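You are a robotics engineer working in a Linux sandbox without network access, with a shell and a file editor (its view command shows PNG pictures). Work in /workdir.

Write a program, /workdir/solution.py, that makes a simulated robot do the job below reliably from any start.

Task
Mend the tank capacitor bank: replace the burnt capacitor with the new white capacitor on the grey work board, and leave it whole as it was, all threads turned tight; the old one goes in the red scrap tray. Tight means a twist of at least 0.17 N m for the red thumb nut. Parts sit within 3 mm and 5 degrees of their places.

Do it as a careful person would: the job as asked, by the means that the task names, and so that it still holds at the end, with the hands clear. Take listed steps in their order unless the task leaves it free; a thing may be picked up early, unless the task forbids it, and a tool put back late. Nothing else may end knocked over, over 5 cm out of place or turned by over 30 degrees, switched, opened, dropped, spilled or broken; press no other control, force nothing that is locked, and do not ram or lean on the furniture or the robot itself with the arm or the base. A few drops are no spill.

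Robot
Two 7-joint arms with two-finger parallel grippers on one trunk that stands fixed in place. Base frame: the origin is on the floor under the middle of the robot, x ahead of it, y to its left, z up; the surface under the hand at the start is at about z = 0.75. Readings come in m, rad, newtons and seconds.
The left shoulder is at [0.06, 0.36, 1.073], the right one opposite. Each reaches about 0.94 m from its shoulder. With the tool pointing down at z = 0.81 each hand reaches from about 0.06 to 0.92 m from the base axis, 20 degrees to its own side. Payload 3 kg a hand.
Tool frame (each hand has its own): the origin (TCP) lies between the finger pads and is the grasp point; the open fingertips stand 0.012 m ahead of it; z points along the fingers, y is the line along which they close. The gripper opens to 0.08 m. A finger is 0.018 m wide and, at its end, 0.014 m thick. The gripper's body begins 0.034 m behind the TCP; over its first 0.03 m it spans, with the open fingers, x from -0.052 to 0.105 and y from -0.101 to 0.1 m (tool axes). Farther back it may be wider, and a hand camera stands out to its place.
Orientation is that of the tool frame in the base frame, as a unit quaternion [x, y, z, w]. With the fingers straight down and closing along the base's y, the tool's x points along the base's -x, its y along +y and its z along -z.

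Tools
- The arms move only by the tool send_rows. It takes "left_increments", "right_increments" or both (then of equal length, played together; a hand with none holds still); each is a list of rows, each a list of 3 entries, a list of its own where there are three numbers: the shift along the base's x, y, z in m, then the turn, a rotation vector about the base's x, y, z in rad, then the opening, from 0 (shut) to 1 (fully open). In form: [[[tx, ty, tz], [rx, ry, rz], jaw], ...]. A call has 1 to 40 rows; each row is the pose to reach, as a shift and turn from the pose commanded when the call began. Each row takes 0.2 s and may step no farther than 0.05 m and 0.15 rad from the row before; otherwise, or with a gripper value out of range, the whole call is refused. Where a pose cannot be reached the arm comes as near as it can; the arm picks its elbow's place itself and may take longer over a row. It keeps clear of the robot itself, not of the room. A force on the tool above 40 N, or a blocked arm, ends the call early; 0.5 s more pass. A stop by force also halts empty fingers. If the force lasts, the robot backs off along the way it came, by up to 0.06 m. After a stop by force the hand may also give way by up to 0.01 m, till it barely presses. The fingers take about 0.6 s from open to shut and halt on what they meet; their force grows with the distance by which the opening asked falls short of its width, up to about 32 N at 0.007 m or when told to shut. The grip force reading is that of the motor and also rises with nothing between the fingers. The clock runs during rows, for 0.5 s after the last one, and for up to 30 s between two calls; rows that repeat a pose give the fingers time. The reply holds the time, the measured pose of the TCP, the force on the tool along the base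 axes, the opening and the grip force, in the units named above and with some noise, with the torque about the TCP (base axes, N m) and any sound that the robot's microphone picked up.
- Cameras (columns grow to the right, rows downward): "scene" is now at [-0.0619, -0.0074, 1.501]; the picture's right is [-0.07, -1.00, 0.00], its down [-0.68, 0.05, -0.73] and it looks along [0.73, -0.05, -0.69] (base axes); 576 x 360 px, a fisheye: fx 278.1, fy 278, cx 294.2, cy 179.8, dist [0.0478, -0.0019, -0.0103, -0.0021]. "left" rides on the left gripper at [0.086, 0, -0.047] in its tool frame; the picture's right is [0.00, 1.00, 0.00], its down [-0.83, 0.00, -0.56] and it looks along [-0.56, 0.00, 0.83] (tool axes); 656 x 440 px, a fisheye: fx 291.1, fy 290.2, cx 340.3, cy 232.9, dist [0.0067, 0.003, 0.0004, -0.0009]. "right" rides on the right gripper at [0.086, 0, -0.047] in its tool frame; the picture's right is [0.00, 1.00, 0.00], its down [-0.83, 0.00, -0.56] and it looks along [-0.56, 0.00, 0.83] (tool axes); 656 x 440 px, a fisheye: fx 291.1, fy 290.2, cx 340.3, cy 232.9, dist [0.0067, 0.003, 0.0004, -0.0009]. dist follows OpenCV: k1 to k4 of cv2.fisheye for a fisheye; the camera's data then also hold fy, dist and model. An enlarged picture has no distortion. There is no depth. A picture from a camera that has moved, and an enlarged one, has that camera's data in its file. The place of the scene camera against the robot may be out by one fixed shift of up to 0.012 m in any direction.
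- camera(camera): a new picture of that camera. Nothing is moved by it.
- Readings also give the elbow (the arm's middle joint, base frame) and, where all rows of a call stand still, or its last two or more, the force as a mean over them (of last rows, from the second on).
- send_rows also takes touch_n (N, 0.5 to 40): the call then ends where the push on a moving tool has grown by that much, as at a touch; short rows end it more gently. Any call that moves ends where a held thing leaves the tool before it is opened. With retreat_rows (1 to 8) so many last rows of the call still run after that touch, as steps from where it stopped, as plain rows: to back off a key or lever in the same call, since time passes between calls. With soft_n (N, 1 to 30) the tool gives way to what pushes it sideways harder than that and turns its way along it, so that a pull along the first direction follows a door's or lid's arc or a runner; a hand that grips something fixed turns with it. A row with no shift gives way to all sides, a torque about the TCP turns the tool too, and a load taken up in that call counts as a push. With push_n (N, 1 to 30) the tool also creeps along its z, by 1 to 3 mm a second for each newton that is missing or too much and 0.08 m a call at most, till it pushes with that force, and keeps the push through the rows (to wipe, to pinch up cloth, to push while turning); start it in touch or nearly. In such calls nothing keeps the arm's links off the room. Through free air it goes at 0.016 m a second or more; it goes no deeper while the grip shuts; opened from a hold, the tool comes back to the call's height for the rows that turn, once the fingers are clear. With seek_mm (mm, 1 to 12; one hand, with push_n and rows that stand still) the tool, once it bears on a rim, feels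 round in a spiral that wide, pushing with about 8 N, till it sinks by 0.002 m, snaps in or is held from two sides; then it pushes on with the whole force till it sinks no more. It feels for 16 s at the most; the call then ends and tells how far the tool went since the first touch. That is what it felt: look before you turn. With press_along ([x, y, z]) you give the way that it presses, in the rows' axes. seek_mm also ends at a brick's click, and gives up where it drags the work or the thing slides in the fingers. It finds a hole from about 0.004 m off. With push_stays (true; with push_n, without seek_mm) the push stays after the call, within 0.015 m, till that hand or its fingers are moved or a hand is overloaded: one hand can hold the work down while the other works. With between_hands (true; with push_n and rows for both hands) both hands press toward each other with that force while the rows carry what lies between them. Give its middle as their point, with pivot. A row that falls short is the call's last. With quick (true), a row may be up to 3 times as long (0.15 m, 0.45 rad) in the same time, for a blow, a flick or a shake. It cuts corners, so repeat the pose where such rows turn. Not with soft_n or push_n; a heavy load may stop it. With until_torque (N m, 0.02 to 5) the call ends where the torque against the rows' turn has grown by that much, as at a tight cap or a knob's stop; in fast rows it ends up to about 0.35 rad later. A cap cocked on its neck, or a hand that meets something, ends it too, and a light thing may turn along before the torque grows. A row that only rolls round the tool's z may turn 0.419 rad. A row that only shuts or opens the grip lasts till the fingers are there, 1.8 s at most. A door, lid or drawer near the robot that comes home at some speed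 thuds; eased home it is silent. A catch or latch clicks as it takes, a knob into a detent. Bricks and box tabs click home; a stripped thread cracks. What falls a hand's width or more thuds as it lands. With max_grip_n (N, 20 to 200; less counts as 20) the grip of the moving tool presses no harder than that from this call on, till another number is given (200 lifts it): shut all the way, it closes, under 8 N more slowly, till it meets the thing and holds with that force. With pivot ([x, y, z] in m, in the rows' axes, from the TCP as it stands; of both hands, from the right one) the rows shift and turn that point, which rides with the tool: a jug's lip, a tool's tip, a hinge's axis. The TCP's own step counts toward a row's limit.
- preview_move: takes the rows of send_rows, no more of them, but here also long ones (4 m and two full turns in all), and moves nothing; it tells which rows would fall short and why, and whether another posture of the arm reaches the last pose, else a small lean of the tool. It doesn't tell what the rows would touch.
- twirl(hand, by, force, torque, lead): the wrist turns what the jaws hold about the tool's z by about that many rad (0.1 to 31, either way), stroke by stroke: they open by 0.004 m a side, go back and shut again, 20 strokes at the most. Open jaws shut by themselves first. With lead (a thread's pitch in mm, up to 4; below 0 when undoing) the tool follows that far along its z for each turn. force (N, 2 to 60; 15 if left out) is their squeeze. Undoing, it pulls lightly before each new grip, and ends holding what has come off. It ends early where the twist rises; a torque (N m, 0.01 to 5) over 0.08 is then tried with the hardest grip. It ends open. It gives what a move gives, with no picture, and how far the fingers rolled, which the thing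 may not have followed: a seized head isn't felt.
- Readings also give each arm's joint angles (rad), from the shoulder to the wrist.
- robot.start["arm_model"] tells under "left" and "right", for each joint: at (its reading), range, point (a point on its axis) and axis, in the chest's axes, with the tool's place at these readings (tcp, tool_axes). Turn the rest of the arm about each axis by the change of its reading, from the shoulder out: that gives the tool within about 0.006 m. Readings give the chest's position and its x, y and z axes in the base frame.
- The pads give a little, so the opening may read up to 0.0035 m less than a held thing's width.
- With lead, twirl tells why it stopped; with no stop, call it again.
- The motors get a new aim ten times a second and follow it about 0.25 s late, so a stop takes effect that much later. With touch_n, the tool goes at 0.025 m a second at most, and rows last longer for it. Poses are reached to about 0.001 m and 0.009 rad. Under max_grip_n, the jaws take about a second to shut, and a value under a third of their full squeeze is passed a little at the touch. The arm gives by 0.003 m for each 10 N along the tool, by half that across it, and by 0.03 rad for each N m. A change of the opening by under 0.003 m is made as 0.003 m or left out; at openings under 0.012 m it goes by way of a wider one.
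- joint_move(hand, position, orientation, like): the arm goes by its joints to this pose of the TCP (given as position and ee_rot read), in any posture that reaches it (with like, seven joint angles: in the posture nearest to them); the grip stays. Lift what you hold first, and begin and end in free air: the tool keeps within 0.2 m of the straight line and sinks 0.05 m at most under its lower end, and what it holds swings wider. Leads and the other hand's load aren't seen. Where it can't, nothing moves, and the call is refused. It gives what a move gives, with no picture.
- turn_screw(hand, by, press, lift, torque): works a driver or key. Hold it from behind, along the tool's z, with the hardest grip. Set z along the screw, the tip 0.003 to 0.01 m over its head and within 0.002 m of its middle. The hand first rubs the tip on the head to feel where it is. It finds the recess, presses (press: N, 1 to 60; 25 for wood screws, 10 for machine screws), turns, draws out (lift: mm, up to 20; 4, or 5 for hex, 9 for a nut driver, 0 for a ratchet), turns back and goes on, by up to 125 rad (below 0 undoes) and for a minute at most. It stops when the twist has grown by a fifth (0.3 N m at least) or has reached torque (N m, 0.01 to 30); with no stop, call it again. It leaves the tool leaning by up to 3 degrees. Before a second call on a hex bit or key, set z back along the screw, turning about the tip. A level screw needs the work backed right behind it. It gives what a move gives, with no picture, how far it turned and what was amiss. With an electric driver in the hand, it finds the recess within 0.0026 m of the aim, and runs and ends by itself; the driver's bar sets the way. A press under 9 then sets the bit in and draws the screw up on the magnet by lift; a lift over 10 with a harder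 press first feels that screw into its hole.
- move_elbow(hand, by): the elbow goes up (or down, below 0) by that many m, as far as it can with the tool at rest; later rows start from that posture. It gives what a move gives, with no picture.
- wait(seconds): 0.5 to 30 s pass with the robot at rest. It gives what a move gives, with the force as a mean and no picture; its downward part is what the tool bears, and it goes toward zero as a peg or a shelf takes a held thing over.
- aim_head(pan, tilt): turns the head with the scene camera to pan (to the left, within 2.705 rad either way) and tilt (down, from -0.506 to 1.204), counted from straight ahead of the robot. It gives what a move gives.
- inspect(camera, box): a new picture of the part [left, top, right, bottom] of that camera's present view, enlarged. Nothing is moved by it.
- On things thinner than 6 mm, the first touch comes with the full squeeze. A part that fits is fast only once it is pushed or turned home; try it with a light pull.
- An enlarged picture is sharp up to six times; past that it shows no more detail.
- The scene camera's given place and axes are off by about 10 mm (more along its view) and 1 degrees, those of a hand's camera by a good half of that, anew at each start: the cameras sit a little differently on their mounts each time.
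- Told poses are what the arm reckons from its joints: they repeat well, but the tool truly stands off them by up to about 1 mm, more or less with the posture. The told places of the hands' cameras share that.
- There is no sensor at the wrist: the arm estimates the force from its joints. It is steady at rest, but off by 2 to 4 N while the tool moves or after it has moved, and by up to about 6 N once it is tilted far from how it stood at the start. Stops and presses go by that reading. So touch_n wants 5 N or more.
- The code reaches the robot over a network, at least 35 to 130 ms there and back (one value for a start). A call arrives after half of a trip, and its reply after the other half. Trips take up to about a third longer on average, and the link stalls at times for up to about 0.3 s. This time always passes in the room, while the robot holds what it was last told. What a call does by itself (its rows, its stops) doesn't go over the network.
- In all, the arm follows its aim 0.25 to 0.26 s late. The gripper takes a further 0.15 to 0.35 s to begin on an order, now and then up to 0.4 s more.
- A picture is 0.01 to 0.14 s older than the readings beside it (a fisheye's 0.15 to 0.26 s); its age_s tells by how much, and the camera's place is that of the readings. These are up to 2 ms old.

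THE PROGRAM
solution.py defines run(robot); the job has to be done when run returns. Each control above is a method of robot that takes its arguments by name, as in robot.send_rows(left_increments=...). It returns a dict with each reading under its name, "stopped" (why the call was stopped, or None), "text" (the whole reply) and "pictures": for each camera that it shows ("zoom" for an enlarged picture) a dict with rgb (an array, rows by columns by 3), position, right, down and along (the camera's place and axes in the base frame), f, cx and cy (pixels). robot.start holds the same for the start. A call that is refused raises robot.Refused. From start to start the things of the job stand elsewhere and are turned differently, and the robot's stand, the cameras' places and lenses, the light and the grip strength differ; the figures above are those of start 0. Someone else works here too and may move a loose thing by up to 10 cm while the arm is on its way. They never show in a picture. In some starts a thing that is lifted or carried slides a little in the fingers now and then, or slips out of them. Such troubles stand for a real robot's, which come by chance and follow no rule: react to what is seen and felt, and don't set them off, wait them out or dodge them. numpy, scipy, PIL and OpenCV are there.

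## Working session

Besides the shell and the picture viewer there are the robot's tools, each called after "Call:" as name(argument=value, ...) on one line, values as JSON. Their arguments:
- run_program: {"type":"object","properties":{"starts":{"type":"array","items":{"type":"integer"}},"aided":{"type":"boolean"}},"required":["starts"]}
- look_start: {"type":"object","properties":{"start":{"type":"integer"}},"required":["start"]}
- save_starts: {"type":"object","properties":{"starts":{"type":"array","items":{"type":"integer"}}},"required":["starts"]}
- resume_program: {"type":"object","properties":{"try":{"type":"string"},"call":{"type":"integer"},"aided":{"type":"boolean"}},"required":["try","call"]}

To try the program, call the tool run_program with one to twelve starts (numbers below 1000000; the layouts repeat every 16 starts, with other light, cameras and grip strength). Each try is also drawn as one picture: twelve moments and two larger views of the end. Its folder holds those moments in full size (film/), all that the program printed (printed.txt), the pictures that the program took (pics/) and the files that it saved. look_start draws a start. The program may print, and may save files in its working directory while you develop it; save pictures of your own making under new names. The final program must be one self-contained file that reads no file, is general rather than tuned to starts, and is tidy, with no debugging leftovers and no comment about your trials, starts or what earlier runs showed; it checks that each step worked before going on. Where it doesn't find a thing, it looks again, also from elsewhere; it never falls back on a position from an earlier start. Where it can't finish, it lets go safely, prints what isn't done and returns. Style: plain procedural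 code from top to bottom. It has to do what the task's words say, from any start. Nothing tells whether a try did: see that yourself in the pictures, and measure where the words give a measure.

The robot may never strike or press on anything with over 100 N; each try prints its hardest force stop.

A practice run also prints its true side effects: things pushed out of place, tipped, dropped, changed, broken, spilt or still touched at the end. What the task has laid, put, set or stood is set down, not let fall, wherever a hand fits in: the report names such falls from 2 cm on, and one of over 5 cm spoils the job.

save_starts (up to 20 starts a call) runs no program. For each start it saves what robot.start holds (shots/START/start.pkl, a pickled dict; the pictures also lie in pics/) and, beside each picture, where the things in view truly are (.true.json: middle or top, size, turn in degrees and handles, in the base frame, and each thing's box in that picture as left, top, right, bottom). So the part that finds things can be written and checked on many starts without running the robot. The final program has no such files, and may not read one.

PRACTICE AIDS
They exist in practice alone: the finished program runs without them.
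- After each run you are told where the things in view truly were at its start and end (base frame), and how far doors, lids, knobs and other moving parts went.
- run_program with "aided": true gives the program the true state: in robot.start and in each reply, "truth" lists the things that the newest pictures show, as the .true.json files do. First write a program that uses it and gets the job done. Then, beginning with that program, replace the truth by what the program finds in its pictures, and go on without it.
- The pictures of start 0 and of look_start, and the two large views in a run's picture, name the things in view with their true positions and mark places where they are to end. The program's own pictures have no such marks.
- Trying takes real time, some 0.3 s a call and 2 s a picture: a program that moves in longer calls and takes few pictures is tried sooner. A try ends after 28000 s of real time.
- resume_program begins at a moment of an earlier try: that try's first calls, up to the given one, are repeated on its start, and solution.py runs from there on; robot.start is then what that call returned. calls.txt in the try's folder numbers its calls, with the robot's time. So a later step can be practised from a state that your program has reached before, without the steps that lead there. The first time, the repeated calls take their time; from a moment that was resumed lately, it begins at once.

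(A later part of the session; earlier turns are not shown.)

```bash
cd /workdir && wc -l src/*.py && cat src/a_model.py src/b_see.py
```

```text
  275 src/a_model.py
  237 src/b_see.py
  156 src/c_move.py
  130 src/d_plan.py
  129 src/e_track.py
  220 src/f_handle.py
  165 src/g_run.py
 1312 total
"""Replaces the burnt capacitor of the tank capacitor bank, working with the left arm.

Every part is modelled as a few convex solids. Their outlines are fitted to the hand camera's
pictures, and grips, resting places and paths are planned on a height map of that model.
Poses are 4 x 4 matrices in the base frame. The bank and the board have x along their length,
y toward the robot and z = 0 on top of the board.
"""
import re
from functools import lru_cache
from itertools import product

import cv2
import numpy as np
from numpy.linalg import inv, norm
from scipy.spatial.transform import Rotation

UP = np.array([0.0, 0.0, 1.0])
FINGERS_DOWN = np.diag([-1.0, 1.0, -1.0])
LEFT_SHOULDER = np.array([0.06, 0.36, 1.073])
RIGHT_HAND_REST = np.array([0.42, -0.36, 1.10])
ARM_LENGTH = 0.717         # from the shoulder to the wrist
WRIST_SWEEP = 5.4          # how far the wrist can roll, rad
FULL_OPENING = 0.08
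FINGERTIP = 0.012          # how far the fingertips stand ahead of the tool's origin
FINGER_ROOM = 0.012        # how much wider than a part the fingers open
MARGIN = 0.0012            # least room between the hand and anything else
ROOMS = {7: 0.0, 4: 0.1, 2: 0.3, 0: 0.5}   # millimetres to spare sideways, and what so few cost a plan
TABLE_HEIGHT = 0.75
MAP_CORNER = np.array([0.0, -0.8])
MAP_CELLS = (1600, 1400)   # rows along y and columns along x, a millimetre each

BOARD_THICKNESS = 0.006
STUDS = (-0.084, 0.084)
CUPS = (-0.054, -0.018, 0.018, 0.054)
CAPACITOR_SEAT, BAR_SEAT, SLEEVE_SEAT, GUARD_SEAT, NUT_SEAT = 0.014, 0.060, 0.063, 0.081, 0.0848
NUT_START = NUT_SEAT + 0.006   # where a nut rests on the beginning of the thread
THREAD_PITCH = 0.001
STROKE_LEAD = THREAD_PITCH * WRIST_SWEEP / (2 * np.pi)
NUT_PRESS = 0.0012         # how far the hand presses a nut down while turning it on
NUT_TORQUE = 0.23          # with a margin over the 0.17 N m asked for
OPEN_GROUND = (-0.16, 0.138)   # in the board's frame: where a toppled part is easiest to grip anew
OVERSHOOT = 0.008          # how far below its expected rest a part is felt for
SEAT_OFFSETS = ((0, 0), (0, 0), (0.0012, 0), (-0.0012, 0), (0.0024, 0), (-0.0024, 0), (0, 0.0012), (0, -0.0012))

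SEEN, SURE = 0.5, 0.7      # shares of an outline found in a picture
ON_SURFACE = (0.01, 0.01, 0, 0, 0, 0.2)
ANYHOW = (0.01, 0.01, 0.01, 0.3, 0.3, 0.3)
ROUND_IN_FINGERS = (0, 0, 0.005, 0, 0, 0)
STRIP_IN_FINGERS = (0.001, 0, 0.005, 0, 0, 0.02)
ALONG_STUD = (0.0002, 0.0002, 0.01, 0, 0, 0)
CAMERA_PLAY = (0.0006, 0.0006, 0.0012, 0.0012, 0.0012, 0.0012)

world = {}


class Unfinished(Exception):
    """The job cannot go on."""


class Astray(Exception):
    """The part being handled is not where the model has it."""


# ---------------------------------------------------------------- geometry

def pose(position=(0, 0, 0), turn=(0, 0, 0)):
    result = np.eye(4)
    result[:3, :3] = Rotation.from_rotvec(turn).as_matrix()
    result[:3, 3] = position
    return result


def carry(frame, points):
    return np.asarray(points) @ frame[:3, :3].T + frame[:3, 3]


def nudged(frame, shift=(0, 0, 0), turn=(0, 0, 0)):
    """The pose shifted along the base axes and turned about its own origin."""
    result = pose(frame[:3, 3] + shift, turn)
    result[:3, :3] = result[:3, :3] @ frame[:3, :3]
    return result


def at_height(frame, height):
    return nudged(frame, UP * (height - frame[2, 3]))


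def turn_between(start, goal):
    return Rotation.from_matrix(goal[:3, :3] @ start[:3, :3].T).as_rotvec()


def distance(first, second):
    return norm(first[:3, 3] - second[:3, 3])


def yaw_of(frame):
    return np.arctan2(frame[1, 0], frame[0, 0])


def lean_of(frame):
    return np.arccos(np.clip(frame[2, 2], -1, 1))


def wrap(angle):
    return (angle + np.pi) % (2 * np.pi) - np.pi


def unit(vectors):
    return vectors / np.maximum(norm(vectors, axis=-1, keepdims=True), 1e-12)


def ramp(value, zero, one):
    return np.clip((value - zero) / (one - zero), 0, 1)


# ---------------------------------------------------------------- the parts

def prism(plan, low, high, colour=None, hollow=False):
    """An upright convex solid: its planes, points along its edges and points that fill it."""
    bottom, top = (np.c_[plan, np.full(len(plan), height)] for height in (low, high))
    sides = unit(np.cross(np.roll(top, -1, 0) - top, UP))
    points, ways, faces = [], [], []
    for i, side in enumerate(sides):
        j = (i + 1) % len(sides)
        for start, end, other in ((top[i], top[j], UP), (bottom[i], bottom[j], -UP),
                                  (bottom[i], top[i], sides[i - 1])):
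            count = int(np.clip(np.ceil(norm(end - start) / 0.003), 1, 50))
            points += [start + (end - start) * (k + 0.5) / count for k in range(count)]
            ways += [unit(end - start)] * count
            faces += [(side, other)] * count
    normals = np.vstack([sides, UP, -UP])
    offsets = np.r_[(sides * top).sum(1), high, -low]
    spans = [np.linspace(a, b, int((b - a) / 0.005) + 2)
             for a, b in zip(np.min(plan, 0), np.max(plan, 0))]
    grid = np.stack(np.meshgrid(*spans, np.linspace(low, high, 3)), -1).reshape(-1, 3)
    corners = np.vstack([bottom, top])
    bulk = np.vstack([corners, grid[(grid @ normals.T < offsets + 1e-6).all(1)]])
    return dict(points=np.array(points), ways=np.array(ways), faces=np.array(faces), bulk=bulk,
                normals=normals, offsets=offsets, corners=corners, colour=colour, hollow=hollow)


def disc(diameter, low, high, colour=None, x=0.0):
    angles = np.arange(24) * np.pi / 12
    radius = 0.503 * diameter
    return prism(np.c_[x + radius * np.cos(angles), radius * np.sin(angles)], low, high, colour)


def block(xs, ys, low, high, **looks):
    (left, right), (near, far) = sorted(xs), sorted(ys)
    return prism([(left, near), (right, near), (right, far), (left, far)], low, high, **looks)


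def slab(length, width, low, high, **looks):
    return block((-length / 2, length / 2), (-width / 2, width / 2), low, high, **looks)


def skin(lows, highs, step):
    """Points all over a box but for its face of least z."""
    spans = [np.linspace(low, high, int((high - low) / step) + 2) for low, high in zip(lows, highs)]
    grid = np.stack(np.meshgrid(*spans), -1).reshape(-1, 3)
    return grid[(grid == highs).any(1) | (grid == lows)[:, :2].any(1)]


def shape(*solids, slop=0.0012, **handling):
    """A kind of thing. Its first solid is the one by whose colour it is searched for.

    slop is how far its true outline may lie off the model. A part that is handled has the width
    and the top of its grip, a place on the board's frame to be parked near, and its form.
    """
    filled = [solid for solid in solids if not solid["hollow"]]
    return dict(handling, slop=slop, filled=filled,
                marks=[solid for solid in solids if solid["colour"]],
                bulk=np.vstack([solid["bulk"] for solid in filled]),
                normals=np.vstack([solid["normals"] for solid in filled]),
                offsets=np.concatenate([solid["offsets"] for solid in filled]),
                firsts=np.cumsum([0] + [len(solid["offsets"]) for solid in filled[:-1]]))


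NUT = shape(disc(0.0244, 0.0038, 0.013, "red"), disc(0.012, 0, 0.0038),
            width=0.0244, top=0.013, parking=(0.11, 0.077), form="disc")
SLEEVE = shape(disc(0.018, 0, 0.018, "blue"),
               width=0.018, top=0.018, parking=(0.0, 0.077), form="roller")
CAPACITOR = shape(disc(0.026, 0.0435, 0.046, "blue"), disc(0.0255, 0, 0.0435, "any"),
                  disc(0.0045, 0.046, 0.053, "any"),
                  width=0.026, top=0.046, parking=(-0.12, 0.077), form="roller")
BURNT = shape(disc(0.026, 0, 0.046, "dark"), disc(0.005, 0.046, 0.053),
              width=0.026, top=0.046, parking=(-0.12, 0.077), form="roller")
BAR = shape(slab(0.02, 0.02, 0.003, 0.017, colour="red"), slab(0.19, 0.02, 0, 0.003, colour="any"),
            width=0.02, top=0.017, parking=(0.0, 0.12), form="strip")
GUARD = shape(slab(0.196, 0.034, 0, 0.004, colour="yellow"), slab(0.05, 0.012, 0.004, 0.019),
              width=0.05, top=0.019, parking=(0.0, 0.157), form="strip")
BASE = shape(slab(0.196, 0.08, 0.0132, 0.0136, colour="brown"), slab(0.196, 0.08, 0, 0.0132),
             *[disc(0.006, 0.0136, 0.099, x=x) for x in STUDS],
             *[disc(0.033, 0.0136, 0.020, x=x) for x in CUPS], form="strip")
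TRAY = shape(slab(0.098, 0.098, 0, 0.028, colour="red", hollow=True), slab(0.098, 0.098, 0, 0.004),
             *[block((x, 0.9 * x), (-0.049, 0.049), 0, 0.028) for x in (-0.049, 0.049)],
             *[block((-0.049, 0.049), (y, 0.9 * y), 0, 0.028) for y in (-0.049, 0.049)],
             slop=0.003, form="box")
# The board comes with its two rails and with the room taken by the leaflet that leans behind it.
BOARD = shape(slab(0.64, 0.2, -BOARD_THICKNESS, 0, colour="grey"),
              *[block((x - 0.006, x + 0.006), (-0.078, 0.053), 0, 0.01) for x in (0.16, 0.26)],
              *[block((-0.35, 0.10), (-0.116 - 0.009 * k, -0.125 - 0.009 * k), 0, 0.012 + 0.0177 * k)
                for k in range(15)], slop=0.003)
# In the tool's frame: the gripper's body, its camera, the box opposite that, and the wrist.
HAND_BODY = np.vstack([skin((-0.033, -0.104, -0.10), (0.033, 0.104, -0.034), 0.006),
                       skin((0.033, -0.021, -0.10), (0.108, 0.021, -0.032), 0.006),
                       skin((-0.055, -0.02, -0.10), (-0.033, 0.02, -0.032), 0.006),
                       skin((-0.09, -0.09, -0.2), (0.09, 0.09, -0.10), 0.02)])


@lru_cache(maxsize=None)
def fingers(millimetres):
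    half = millimetres / 2000
    return shape(*[block((-side, side), (sign * (half + inner), sign * (half + outer)), low, high)
                   for sign in (1, -1)
                   for side, inner, outer, low, high in ((0.009, 0, 0.0145, -0.010, 0.012),
                                                         (0.011, 0.004, 0.036, -0.034, -0.010))])


def add_thing(name, kind, place="loose"):
    """Enters a thing in the model. Its place is a seat (x, z) on the bank, or a word."""
    thing = dict(name=name, shape=kind, place=place, seat=place, pose=None, seen=False)
    world["things"].append(thing)
    return thing


def is_seat(place):
    return isinstance(place, tuple)


def seat_pose(seat):
    return world["base"]["pose"] @ pose((seat[0], 0, seat[1]))


def seated():
    return [thing for thing in world["things"] if is_seat(thing["place"])]


def set_bank(base_pose):
    world["base"]["pose"] = base_pose
    for thing in seated():
        thing["pose"] = seat_pose(thing["place"])


def others(*things):
    """All things of known pose but the given ones."""
    names = [thing["name"] for thing in things if thing]
    return [thing for thing in world["things"]
            if thing["pose"] is not None and thing["name"] not in names]


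def relief(things):
    """A height map of the table with these things on it, each a little wider than it is."""
    heights = np.full(MAP_CELLS, world["table"], np.float32)
    solids = [carry(thing["pose"], solid["corners"])
              for thing in things for solid in thing["shape"]["filled"]]
    for corners in sorted(solids, key=lambda corners: corners[:, 2].max()):
        cells = np.rint((corners[:, :2] - MAP_CORNER) * 1000).astype(np.int32)
        cv2.fillConvexPoly(heights, cv2.convexHull(cells), float(corners[:, 2].max()))
    return widened(heights, 1)


def widened(heights, millimetres):
    return cv2.dilate(heights, cv2.getStructuringElement(cv2.MORPH_ELLIPSE, (2 * millimetres + 1,) * 2))


def floor_under(points, heights):
    cells = np.rint((points[..., :2] - MAP_CORNER) * 1000).astype(int)
    return heights[cells[..., 1].clip(0, MAP_CELLS[0] - 1), cells[..., 0].clip(0, MAP_CELLS[1] - 1)]


def clearance(points, heights):
    return (points[:, 2] - floor_under(points, heights)).min()


# ---------------------------------------------------------------- seeing

def prepared(picture, hand=None):
    """A picture with balanced colours; one of the left hand's has that hand's pose with it."""
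    picture = dict(picture, hand=hand, image=(picture["rgb"] * world["gain"]).astype(np.float32))
    correct_camera(picture)
    return picture


def correct_camera(picture):
    """Sets the camera's place and axes, allowing for how it really sits on the hand."""
    turn = picture["hand"]["pose"][:3, :3] if picture["hand"] else np.zeros((3, 3))
    told = np.array([picture["right"], picture["down"], picture["along"]]).T
    picture["eye"] = picture["position"] + turn @ world["mount"][:3]
    picture["axes"] = Rotation.from_rotvec(turn @ world["mount"][3:]).as_matrix() @ told


def take_picture():
    opening = round(world["reading"]["left_opening"] * 1000)
    picture = world["robot"].camera(camera="left")["pictures"]["left"]
    return prepared(picture, dict(pose=tool(), shape=fingers(opening)))


def project(picture, points):
    x, y, z = np.moveaxis((points - picture["eye"]) @ picture["axes"], -1, 0)
    radius = np.maximum(np.hypot(x, y), 1e-9)
    angle = np.arctan2(radius, z)
    scale = angle * np.polyval([*picture["dist"][::-1], 1], angle ** 2) / radius
    return np.stack([picture["cx"] + picture["f"] * x * scale,
                     picture["cy"] + picture["fy"] * y * scale], -1).astype(np.float32)


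def sample(picture, image, points):
    return cv2.remap(image, project(picture, points), None, cv2.INTER_LINEAR)


def in_view(picture, points):
    rows, columns = picture["image"].shape[:2]
    pixels = project(picture, points)
    rays = unit(points - picture["eye"])
    inside = (pixels > 4).all(-1) & (pixels < (columns - 5, rows - 5)).all(-1)
    inside &= rays @ picture["axes"][:, 2] > np.cos(1.08)
    if picture["hand"]:
        inside &= rays @ picture["hand"]["pose"][:3, 2] > np.cos(1.22)
    return inside


def unhidden(picture, points, things):
    """Which points are in view with none of these things, and no finger, in front of them."""
    free = in_view(picture, points)
    nearly_there = 1 - 0.003 / norm(points - picture["eye"], axis=1, keepdims=True)
    for thing in things + ([picture["hand"]] if picture["hand"] else []):
        kind, frame = thing["shape"], inv(thing["pose"])
        eye = carry(frame, picture["eye"])
        slopes = (carry(frame, points) - eye) @ kind["normals"].T + 1e-12
        crossings = (kind["offsets"] - kind["normals"] @ eye) / slopes
        enter = np.maximum.reduceat(np.where(slopes < 0, crossings, 0), kind["firsts"], axis=1)
        leave = np.minimum.reduceat(np.where(slopes > 0, crossings, 1), kind["firsts"], axis=1)
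        free &= ~(enter < np.minimum(leave, nearly_there)).any(1)
    return free


def likeness(rgb, colour):
    """How much these balanced pixels look like the named colour, from 0 to 1."""
    red, green, blue = np.moveaxis(rgb, -1, 0)
    level = rgb.max(-1)
    saturation = (level - rgb.min(-1)) / (level + 0.03)
    if colour == "dark":
        return ramp(rgb.mean(-1), 0.27, 0.17) * ramp(red - 2.5 * green, 0.05, 0.0)
    if colour == "grey":
        return ramp(saturation, 0.2, 0.1) * ramp(level, 0.2, 0.3)
    hue = np.degrees(np.arctan2(1.732 * (green - blue), 2 * red - green - blue))
    middle, span, pale, full = {"red": (0, 10, 0.25, 0.4), "yellow": (51, 12, 0.35, 0.5),
                                "blue": (-132, 28, 0.14, 0.26), "brown": (14, 22, 0.12, 0.25)}[colour]
    return ramp(np.abs(hue - middle), span + 5, span - 2) * ramp(saturation, pale, full)


def outline(solid, frame, eye):
    """Points on a solid's silhouette as seen from the eye, with the outward direction at each."""
    sights = solid["points"] - carry(inv(frame), eye)
    facing = (solid["faces"] * sights[:, None]).sum(-1) < 0
    rim = facing[:, 0] != facing[:, 1]
    outward = unit(np.cross(solid["ways"][rim], sights[rim]))
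    outward *= np.sign((outward * solid["faces"][rim].sum(1)).sum(1, keepdims=True))
    return carry(frame, solid["points"][rim]), outward @ frame[:3, :3].T


def edge_offsets(picture, points, outward, colour, reach):
    """How far outward of each point the colour ends in the picture; NaN where no edge is in reach."""
    blur = 4
    step = norm(points - picture["eye"], axis=1) / picture["f"] / 2
    count = int(reach / np.median(step)) + blur + 2
    offsets = np.arange(-count, count + 1) * step[:, None]
    rgb = sample(picture, picture["image"], points[:, None] + outward[:, None] * offsets[..., None])
    offsets = offsets[:, blur:-blur]
    tint = rgb if colour in ("any", "dark") else rgb - rgb.mean(-1, keepdims=True)
    score = np.sqrt(norm(tint[:, :-2 * blur] - tint[:, 2 * blur:], axis=-1))
    score *= 1 - 0.5 * (offsets / offsets[:, -1:]) ** 2
    if colour == "any":
        score *= 0.5
    else:
        like = likeness(rgb, colour)
        score *= like[:, :-2 * blur] * (1.15 - like[:, 2 * blur:])
    each, best = np.arange(len(points)), score.argmax(1)
    across = tint[each[:, None], best[:, None] + np.arange(2 * blur + 1)]
    jump = across[:, :1] - across[:, -1:]
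    inner = ((across - across[:, -1:]) * jump).sum(-1) / np.maximum((jump ** 2).sum(-1), 1e-9)
    found = offsets[each, best] + (inner.clip(0, 1).sum(1) - 0.5 - blur) * step
    return np.where(score[each, best] > 0.15, found, np.nan)


def edge_equations(group, pictures, reach, about):
    """Relates the edges found to small moves of the group and of the camera on the hand.

    Also gives the share of the visible outline that lies on an edge, or None if little shows.
    """
    rows, shares = [np.zeros((0, 13))], []
    centre, axes, things = about[:3, 3], about[:3, :3], others(*group) + group
    for picture, thing in product(pictures, group):
        matches = []
        for solid in thing["shape"]["marks"]:
            points, outward = outline(solid, thing["pose"], picture["eye"])
            free = unhidden(picture, points + 0.0007 * outward, things)
            if free.mean() < 0.25:
                break
            points, outward = points[free], outward[free]
            found = edge_offsets(picture, points, outward, solid["colour"], reach)
            rays, turn = points - picture["eye"], picture["hand"]["pose"][:3, :3]
            matches.append(np.mean(np.abs(found) < thing["shape"]["slop"] + 0.002 * norm(rays, axis=1)))
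            row = np.c_[outward @ axes, np.cross(points - centre, outward) @ axes,
                        -outward @ turn, -np.cross(rays, outward) @ turn, found]
            rows.append(row[np.isfinite(found)] * (0.5 if solid["colour"] == "any" else 1))
        if matches:
            shares.append(matches[0] * (0.6 + 0.4 * np.mean(matches[1:] or matches)))
    rows = np.vstack(rows)
    return rows[:, :12], rows[:, 12], np.mean(shares) if shares else None


def fit(group, pictures, freedom, reach=0.004, about=None, camera_play=np.zeros(6)):
    """Moves a rigid group of things until its outlines lie on the edges in the pictures.

    freedom holds the expected shifts and turns, along the base axes or those of the frame about;
    with camera_play the camera's seat on the hand is tuned as well. Returns the first thing's pose
    and the share of the outline that was found, which is None if the group is out of sight.
    """
    if about is None:
        middle = group[0]["shape"]["marks"][0]["corners"].mean(0)
        about = pose(carry(group[0]["pose"], middle))
    stiffness = (0.0003 / np.maximum(np.r_[freedom, camera_play], 1e-8)) ** 2
    moved = np.r_[np.zeros(6), world["mount"] * (np.array(camera_play) > 0)]
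    finest = 1.25 * group[0]["shape"]["slop"]
    spans = np.geomspace(reach, finest, 2 + int(2 * np.log2(max(reach / finest, 1))))
    for span in [*spans, finest]:
        rows, offsets, share = edge_equations(group, pictures, span, about)
        change = np.zeros(12)
        for _ in range(5):
            weighted = rows.T / (1 + ((offsets - rows @ change) / (span / 4)) ** 2)
            change = np.linalg.solve(weighted @ rows + np.diag(stiffness),
                                     weighted @ offsets - stiffness * moved)
        moved += change
        motion = about @ pose(change[:3], change[3:6]) @ inv(about)
        about = nudged(about, about[:3, :3] @ change[:3])
        group = [dict(thing, pose=motion @ thing["pose"]) for thing in group]
        if np.any(camera_play):
            world["mount"] = moved[6:].copy()
            for picture in pictures:
                correct_camera(picture)
    return group[0]["pose"], share


def is_seen(share):
    return share is not None and share >= SEEN


def patches(picture, thing, height):
    """Patches of the thing's colour that no other thing explains, taken to lie this far above
    whatever is beneath them. Each is its middle, its length and its direction."""
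    mark, known, cell = thing["shape"]["marks"][0], others(thing), 0.002
    mask = cv2.GaussianBlur(likeness(picture["image"], mark["colour"]), (0, 0), 1.0)
    for other in known:
        for solid in other["shape"]["marks"]:
            corners = carry(other["pose"], solid["corners"])
            if solid["colour"] == mark["colour"] and in_view(picture, corners).any():
                hull = cv2.convexHull(np.rint(project(picture, corners)).astype(np.int32))
                cv2.fillConvexPoly(mask, hull, 0)
                cv2.polylines(mask, [hull], True, 0, 5)
    xs, ys = np.meshgrid(np.arange(0.3, 1.1, cell), np.arange(-0.5, 0.6, cell))
    ground = np.dstack([xs, ys])
    points = np.dstack([ground, floor_under(ground, relief(known)) + height])
    shown = (sample(picture, mask, points) > 0.5) & in_view(picture, points)
    if world["board"]["pose"] is not None:
        shown &= carry(inv(world["board"]["pose"]), points)[..., 1] > -0.115
    count, labels, sizes, _ = cv2.connectedComponentsWithStats(
        cv2.morphologyEx(shown.astype(np.uint8), cv2.MORPH_CLOSE, np.ones((3, 3), np.uint8)))
    expected = np.ptp(mark["corners"][:, :2], axis=0).prod() / cell ** 2
    misfit = np.abs(np.log(sizes[:, cv2.CC_STAT_AREA] / expected))
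    found = []
    for label in sorted(range(1, count), key=misfit.__getitem__):
        patch = points[labels == label]
        middle = np.r_[patch[:, :2].mean(0), np.median(patch[:, 2])]
        if misfit[label] > 2.3 or len(found) == 6:
            break
        if unhidden(picture, middle[None], known)[0]:
            way = np.linalg.eigh(np.cov(patch[:, :2].T))[1][:, 1]
            found.append((middle, np.ptp(patch[:, :2] @ way), np.arctan2(way[1], way[0])))
    return found


def likely_poses(picture, thing, leans):
    """Poses in which the thing would account for a patch of its colour."""
    kind = thing["shape"]
    middle = kind["marks"][0]["corners"].mean(0)
    yaw = 0 if thing["pose"] is None else yaw_of(thing["pose"])
    spins = {"strip": sorted(np.arange(-15, 16) * 0.1, key=abs),
             "box": np.arange(6) * np.pi / 12}.get(kind["form"], [0])
    ways = [(middle[2], [pose(turn=UP * (yaw + spin)) for spin in spins])]
    for lean in leans if kind["form"] == "roller" else ():
        ways.append((middle[2] * np.cos(lean) + kind["width"] / 2 * np.sin(lean),
                     [pose(turn=UP * azimuth) @ pose(turn=(0, lean, 0))
                      for azimuth in np.arange(12) * np.pi / 6]))
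    for height, turns in ways:
        for (centre, _, _), turned in product(patches(picture, thing, height), turns):
            yield nudged(turned, centre - carry(turned, middle))


def search(thing, pictures, within=np.inf, leans=(), freedom=ON_SURFACE):
    """The pose within this distance of the thing's last that explains the pictures best, and its
    share. leans lists the ways in which the thing may have toppled."""
    best, best_share = None, 0.0
    for guess in likely_poses(pictures[0], thing, leans):
        if thing["pose"] is None or distance(guess, thing["pose"]) < within:
            found, share = fit([dict(thing, pose=guess)], pictures, freedom, reach=0.009)
            if share is not None and share > best_share:
                best, best_share = found, share
            if best_share > 0.9 and not leans:
                break
    return best, best_share
```

```bash
cd /workdir && cat src/c_move.py src/d_plan.py
```

```text
# ---------------------------------------------------------------- moving

def tool(hand="left"):
    reading = world["reading"]
    return pose(reading[hand + "_position"], Rotation.from_quat(reading[hand + "_ee_rot"]).as_rotvec())


def hand_pose(position, heading, tilt=0.0, lean=0.0):
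    """The tool looks down, its camera trailing the heading; a tilt lowers the camera's side."""
    result = pose(position)
    result[:3, :3] = Rotation.from_euler("ZYX", [heading, -tilt, lean]).as_matrix() @ FINGERS_DOWN
    return result


def middle_heading(frame):
    """The heading at which the wrist is in the middle of its range at this place."""
    x, y, _ = frame[:3, 3] - LEFT_SHOULDER
    return np.arctan2(y, x) - 0.85


def hand_angles(frame):
    heading, pitch, lean = Rotation.from_matrix(frame[:3, :3] @ FINGERS_DOWN).as_euler("ZYX")
    middle = middle_heading(frame)
    return np.array([middle + wrap(heading - middle), -pitch, lean])


def working_heading():
    """The heading with the camera in front of the board, facing it."""
    return yaw_of(world["board"]["pose"]) - np.pi / 2


def overreach(frame):
    """How much longer the arm would have to be for this pose."""
    to_wrist = frame[:3, 3] - 0.207 * frame[:3, 2] - LEFT_SHOULDER
    along = to_wrist @ frame[:3, 2]
    return np.hypot(along, norm(to_wrist - along * frame[:3, 2]) - 0.088) - ARM_LENGTH


def reachable(frame):
    """Whether the wrist's roll and the arm's length allow this pose."""
    roll_room = WRIST_SWEEP / 2 - abs(hand_angles(frame)[0] - middle_heading(frame))
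    return overreach(frame) < 0 and roll_room > 0.5 * (np.pi - lean_of(frame)) - 0.2


def drawn_in(poses):
    """The poses, each moved toward the shoulder as far as the arm's length demands."""
    return [nudged(p, unit((LEFT_SHOULDER - p[:3, 3]) * (1, 1, 0)) * 1.2 * max(overreach(p), 0))
            for p in poses]


def path(start, goal, step, turn_step=0.13):
    """Poses from start to goal along a straight line, the wrist staying within its range."""
    first, last = (np.r_[frame[:3, 3], hand_angles(frame)] for frame in (start, goal))
    count = int(max(norm((last - first)[:3]) / step, np.abs(last - first)[3:].sum() / turn_step)) + 1
    return [hand_pose(between[:3], *between[3:]) for between in np.linspace(first, last, count + 1)[1:]]


def row(shift=(0, 0, 0), turn=(0, 0, 0)):
    return [[float(x) for x in shift], [float(x) for x in turn], world["opening"] / FULL_OPENING]


def send(rows, **options):
    """Plays rows on the left arm and tells whether they ran to their end."""
    reading = world["reading"] = world["robot"].send_rows(left_increments=rows, **options)
    held = world["held"]
    if held:
        held["pose"] = tool() @ held["grip"]
        if reading["left_opening"] < held["shape"]["width"] - 0.005:
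            world["held"] = None
            raise Astray("it slipped out of the fingers")
    return not reading["stopped"]


def follow(poses, **options):
    start = tool()
    for first in range(0, len(poses), 22):
        part = poses[first:first + 22]
        if not send([row(p[:3, 3] - start[:3, 3], turn_between(start, p)) for p in part], **options):
            return False
        start = part[-1]
    return True


def feel_along(height, force=7):
    """Goes straight up or down to this height and tells whether a touch stopped it sooner."""
    return not follow(path(tool(), at_height(tool(), height), 0.005), touch_n=force)


def set_fingers(opening):
    world["opening"] = float(opening)
    send([row()])


def roll(opening, rise, angle):
    """Sets the fingers, then the height, then turns the downward hand anticlockwise from above."""
    world["opening"] = float(opening)
    count = int(abs(angle) / 0.4) + 1
    send([row()] + [row(UP * rise, UP * angle * k / count) for k in range(count + 1)])


def hand_points(opening):
    return np.vstack([HAND_BODY, fingers(round(opening * 1000))["bulk"]])


def free_height(poses):
    """The lowest height of the tool at which the hand and its load touch nothing at these poses."""
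    held = world["held"]
    points = hand_points(world["reading"]["left_opening"])
    if held:
        points = np.vstack([points, carry(held["grip"], held["shape"]["bulk"])])
    heights = relief(others(held))
    return max(frame[2, 3] - clearance(carry(frame, points), heights) for frame in poses)


def above(goal, gap, lowest=0.0):
    return at_height(goal, max(free_height([goal]) + gap, goal[2, 3] + gap, lowest))


def travel(goal):
    """Goes to a pose in free air, over everything on the way, and comes to rest there."""
    for _ in range(3):
        start = tool()
        level = free_height([start, goal] + drawn_in(path(start, goal, 0.01, 0.06))) + 0.013
        if distance(at_height(start, goal[2, 3]), goal) < 0.004 and norm(turn_between(start, goal)) < 0.04:
            level = 0.0
        corners = [at_height(end, max(level, end[2, 3])) for end in (start, goal)]
        poses = []
        for begin, end in zip([start] + corners, corners + [goal]):
            if distance(begin, end) > 0.001 or norm(turn_between(begin, end)) > 0.01:
                poses += drawn_in(path(begin, end, 0.035) + [end])
        arrived = follow((poses or [goal]) + [goal])
        if arrived and distance(tool(), goal) < 0.003 and norm(turn_between(tool(), goal)) < 0.03:
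            return
        if not arrived:
            feel_along(tool()[2, 3] + 0.03, force=15)
    raise Unfinished("the hand cannot get to where it is needed")


def go_over(spot, height, aside=0.0):
    """Brings the tool this high above the table and as nearly over the spot as the arm can."""
    offset = np.r_[spot[:2], world["table"]] - LEFT_SHOULDER
    for share in np.linspace(1, 0.6, 21):
        view = hand_pose(LEFT_SHOULDER + offset * (share, share, 1), working_heading() + aside)
        view = above(view, 0.02, world["table"] + height)
        if reachable(view):
            travel(view)
            return


def rest_right_arm():
    shift = RIGHT_HAND_REST - tool("right")[:3, 3]
    count = int(norm(shift) / 0.045) + 1
    world["reading"] = world["robot"].send_rows(
        right_increments=[[(shift * (k + 1) / count).tolist(), [0, 0, 0], 1.0] for k in range(count)])


# ---------------------------------------------------------------- planning

def hand_fits(frame, kind, heights, margin=MARGIN):
    """Whether the hand can be here, both open and shut on a part of this kind."""
    return (clearance(carry(frame, hand_points(kind["width"] + FINGER_ROOM)), heights) > margin
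            and clearance(carry(frame, hand_points(kind["width"])), heights) > margin
            and reachable(frame))


def arm_agrees(frame):
    """Asks the robot about a pose that leans so far that a joint's limit may forbid it."""
    if lean_of(frame) > np.pi - 0.2:
        return True
    start = tool()
    rows = [row(p[:3, 3] - start[:3, 3], turn_between(start, p)) for p in path(start, frame, 0.1, 0.5)]
    return "fall short" not in world["robot"].preview_move(left_increments=rows)["text"]


def grasps(thing):
    """Tool poses that would hold the thing, each with a cost that is low for a plain, deep grip."""
    kind, frame = thing["shape"], thing["pose"]
    anchor = carry(frame, (0, 0, kind["top"] - 0.009))
    tilts, basis = (0, 0.08, -0.08, 0.15, -0.15, 0.22, -0.22, 0.3, -0.3, 0.38, -0.38), np.eye(4)
    if kind["form"] == "strip":
        headings, basis = (-np.pi / 2, np.pi / 2), frame
    elif lean_of(frame) < 0.1:
        headings = working_heading() + np.arange(24) * np.pi / 12
    else:
        headings = np.arctan2(frame[1, 2], frame[0, 2]) + np.array([0, np.pi])
        tilts = np.arange(-8, 7) * 0.1
    options = []
    for heading, tilt, back in product(headings, tilts, (0.005, 0.0075, 0.0102, 0.0128)):
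        grasp = basis @ hand_pose((0, 0, 0), heading, tilt)
        grasp[:3, 3] = anchor - back * grasp[:3, 2]
        aside = abs(wrap(yaw_of(grasp) + np.pi - working_heading()))
        options.append((0.15 * aside + abs(tilt) + 15 * back, grasp))
    return options


def resting_turns(thing, target):
    """Ways in which the thing may be turned when it is let go at the target."""
    frame, lean = thing["pose"], lean_of(thing["pose"])
    righting = unit(np.cross(frame[:3, 2], UP))
    leans_left = [0.0]
    if lean > 0.5 and not is_seat(target):
        toppling = np.arctan2(thing["shape"]["width"], thing["shape"]["top"])
        leans_left = toppling * np.array([0, 0.4, 0.8]) if target == "parked" else [lean]
    for lean_left in leans_left:
        turned = nudged(frame, -frame[:3, 3], righting * (lean - lean_left))
        if thing["shape"]["form"] == "strip":
            owner = world["base"] if is_seat(target) else world["board"]
            spins = [yaw_of(owner["pose"]) - yaw_of(turned)]
        else:
            present = yaw_of(frame @ inv(thing["grip"])) + np.pi
            spins = working_heading() - present + np.array(sorted(range(-12, 12), key=abs)) * np.pi / 12
        yield [nudged(turned, turn=UP * spin) for spin in spins]


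def free_spots(thing, target, heights):
    """Points at which the thing could rest at the target, the handiest first."""
    kind = thing["shape"]
    if is_seat(target):
        return [seat_pose(target)[:3, 3]]
    if target == "tray":
        steps = sorted(product((0, 0.018, -0.018), repeat=2), key=norm)
        return [carry(world["tray"]["pose"], (x, y, 0.004)) for x, y in steps]
    length, width = np.ptp(kind["bulk"][:, :2], axis=0) + 0.011
    if lean_of(thing["pose"]) > 0.5:
        length = width = max(length, np.ptp(kind["bulk"][:, 2])) + 0.015
    footprint = np.array([(x, y, 0) for x in np.linspace(-length / 2, length / 2, int(length / 0.005) + 2)
                          for y in np.linspace(-width / 2, width / 2, int(width / 0.005) + 2)])
    grid = product(np.arange(-20, 14) * 0.016, (0.157, 0.138, 0.12, 0.077, 0.04, 0.0, -0.04, -0.077))
    near, spots = OPEN_GROUND if target == "aside" else kind["parking"], []
    for x, y in sorted(grid, key=lambda xy: norm(np.subtract(xy, near) * (1, 2))):
        points = carry(world["board"]["pose"], footprint + (x, y, 0))
        floors = floor_under(points, heights)
        if np.ptp(floors) < 0.001 and floors[0] < points[0, 2] + 0.001:
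            spots.append(np.r_[points[:, :2].mean(0), floors[0]])
    return spots[:60]


def plan_release(thing, target):
    """A tool pose at which the thing, held as it is, rests at the target; None if there is none."""
    heights = relief(others(thing))
    spots = free_spots(thing, target, heights)
    for room, margin in [*product(ROOMS, [MARGIN]), (0, -MARGIN)]:
        release = release_at(thing, target, spots, widened(heights, room), margin)
        if release is not None:
            return release
    return None


def release_at(thing, target, spots, heights, margin):
    kind, to_tool = thing["shape"], inv(thing["grip"])
    for turns in resting_turns(thing, target):
        body = carry(turns[0], kind["bulk"])[:, 2].min()
        if carry(turns[0] @ to_tool, hand_points(kind["width"]))[:, 2].min() < body + margin:
            continue
        for spot, turned in product(spots, turns):
            middle = carry(turned, (0, 0, kind["top"] / 2))
            release = nudged(turned, spot - np.r_[middle[:2], body]) @ to_tool
            if hand_fits(release, kind, heights, margin) and arm_agrees(release):
                return release
    return None


def plan_grasp(thing, target):
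    """A tool pose at which the thing can be gripped and from which it can reach the target."""
    kind, bare, with_it = thing["shape"], relief(others(thing)), relief(others())
    spots, maps, tried = free_spots(thing, target, bare), {room: widened(bare, room) for room in ROOMS}, set()
    for (_, grasp), room in sorted(product(grasps(thing), ROOMS), key=lambda way: way[0][0] + ROOMS[way[1]]):
        grip = inv(grasp) @ thing["pose"]
        holding = (room, *np.round(grip[:3, 2:], 3).ravel())
        if holding in tried or not hand_fits(grasp, kind, maps[room]):
            continue
        if clearance(carry(grasp, hand_points(kind["width"] + FINGER_ROOM)), with_it) < MARGIN:
            continue
        if release_at(dict(thing, grip=grip), target, spots, maps[room], MARGIN) is None:
            tried.add(holding)
        elif arm_agrees(grasp):
            return grasp
    return None


def plan_turn(nut, end):
    """The tool pose round a nut on its stud, with the wrist at one end (1 or -1) of its range."""
    spot = nudged(nut["pose"], UP * (NUT["top"] + 0.003))
    return drawn_in([hand_pose(spot[:3, 3], middle_heading(spot) + end * WRIST_SWEEP / 2)])[0]
```

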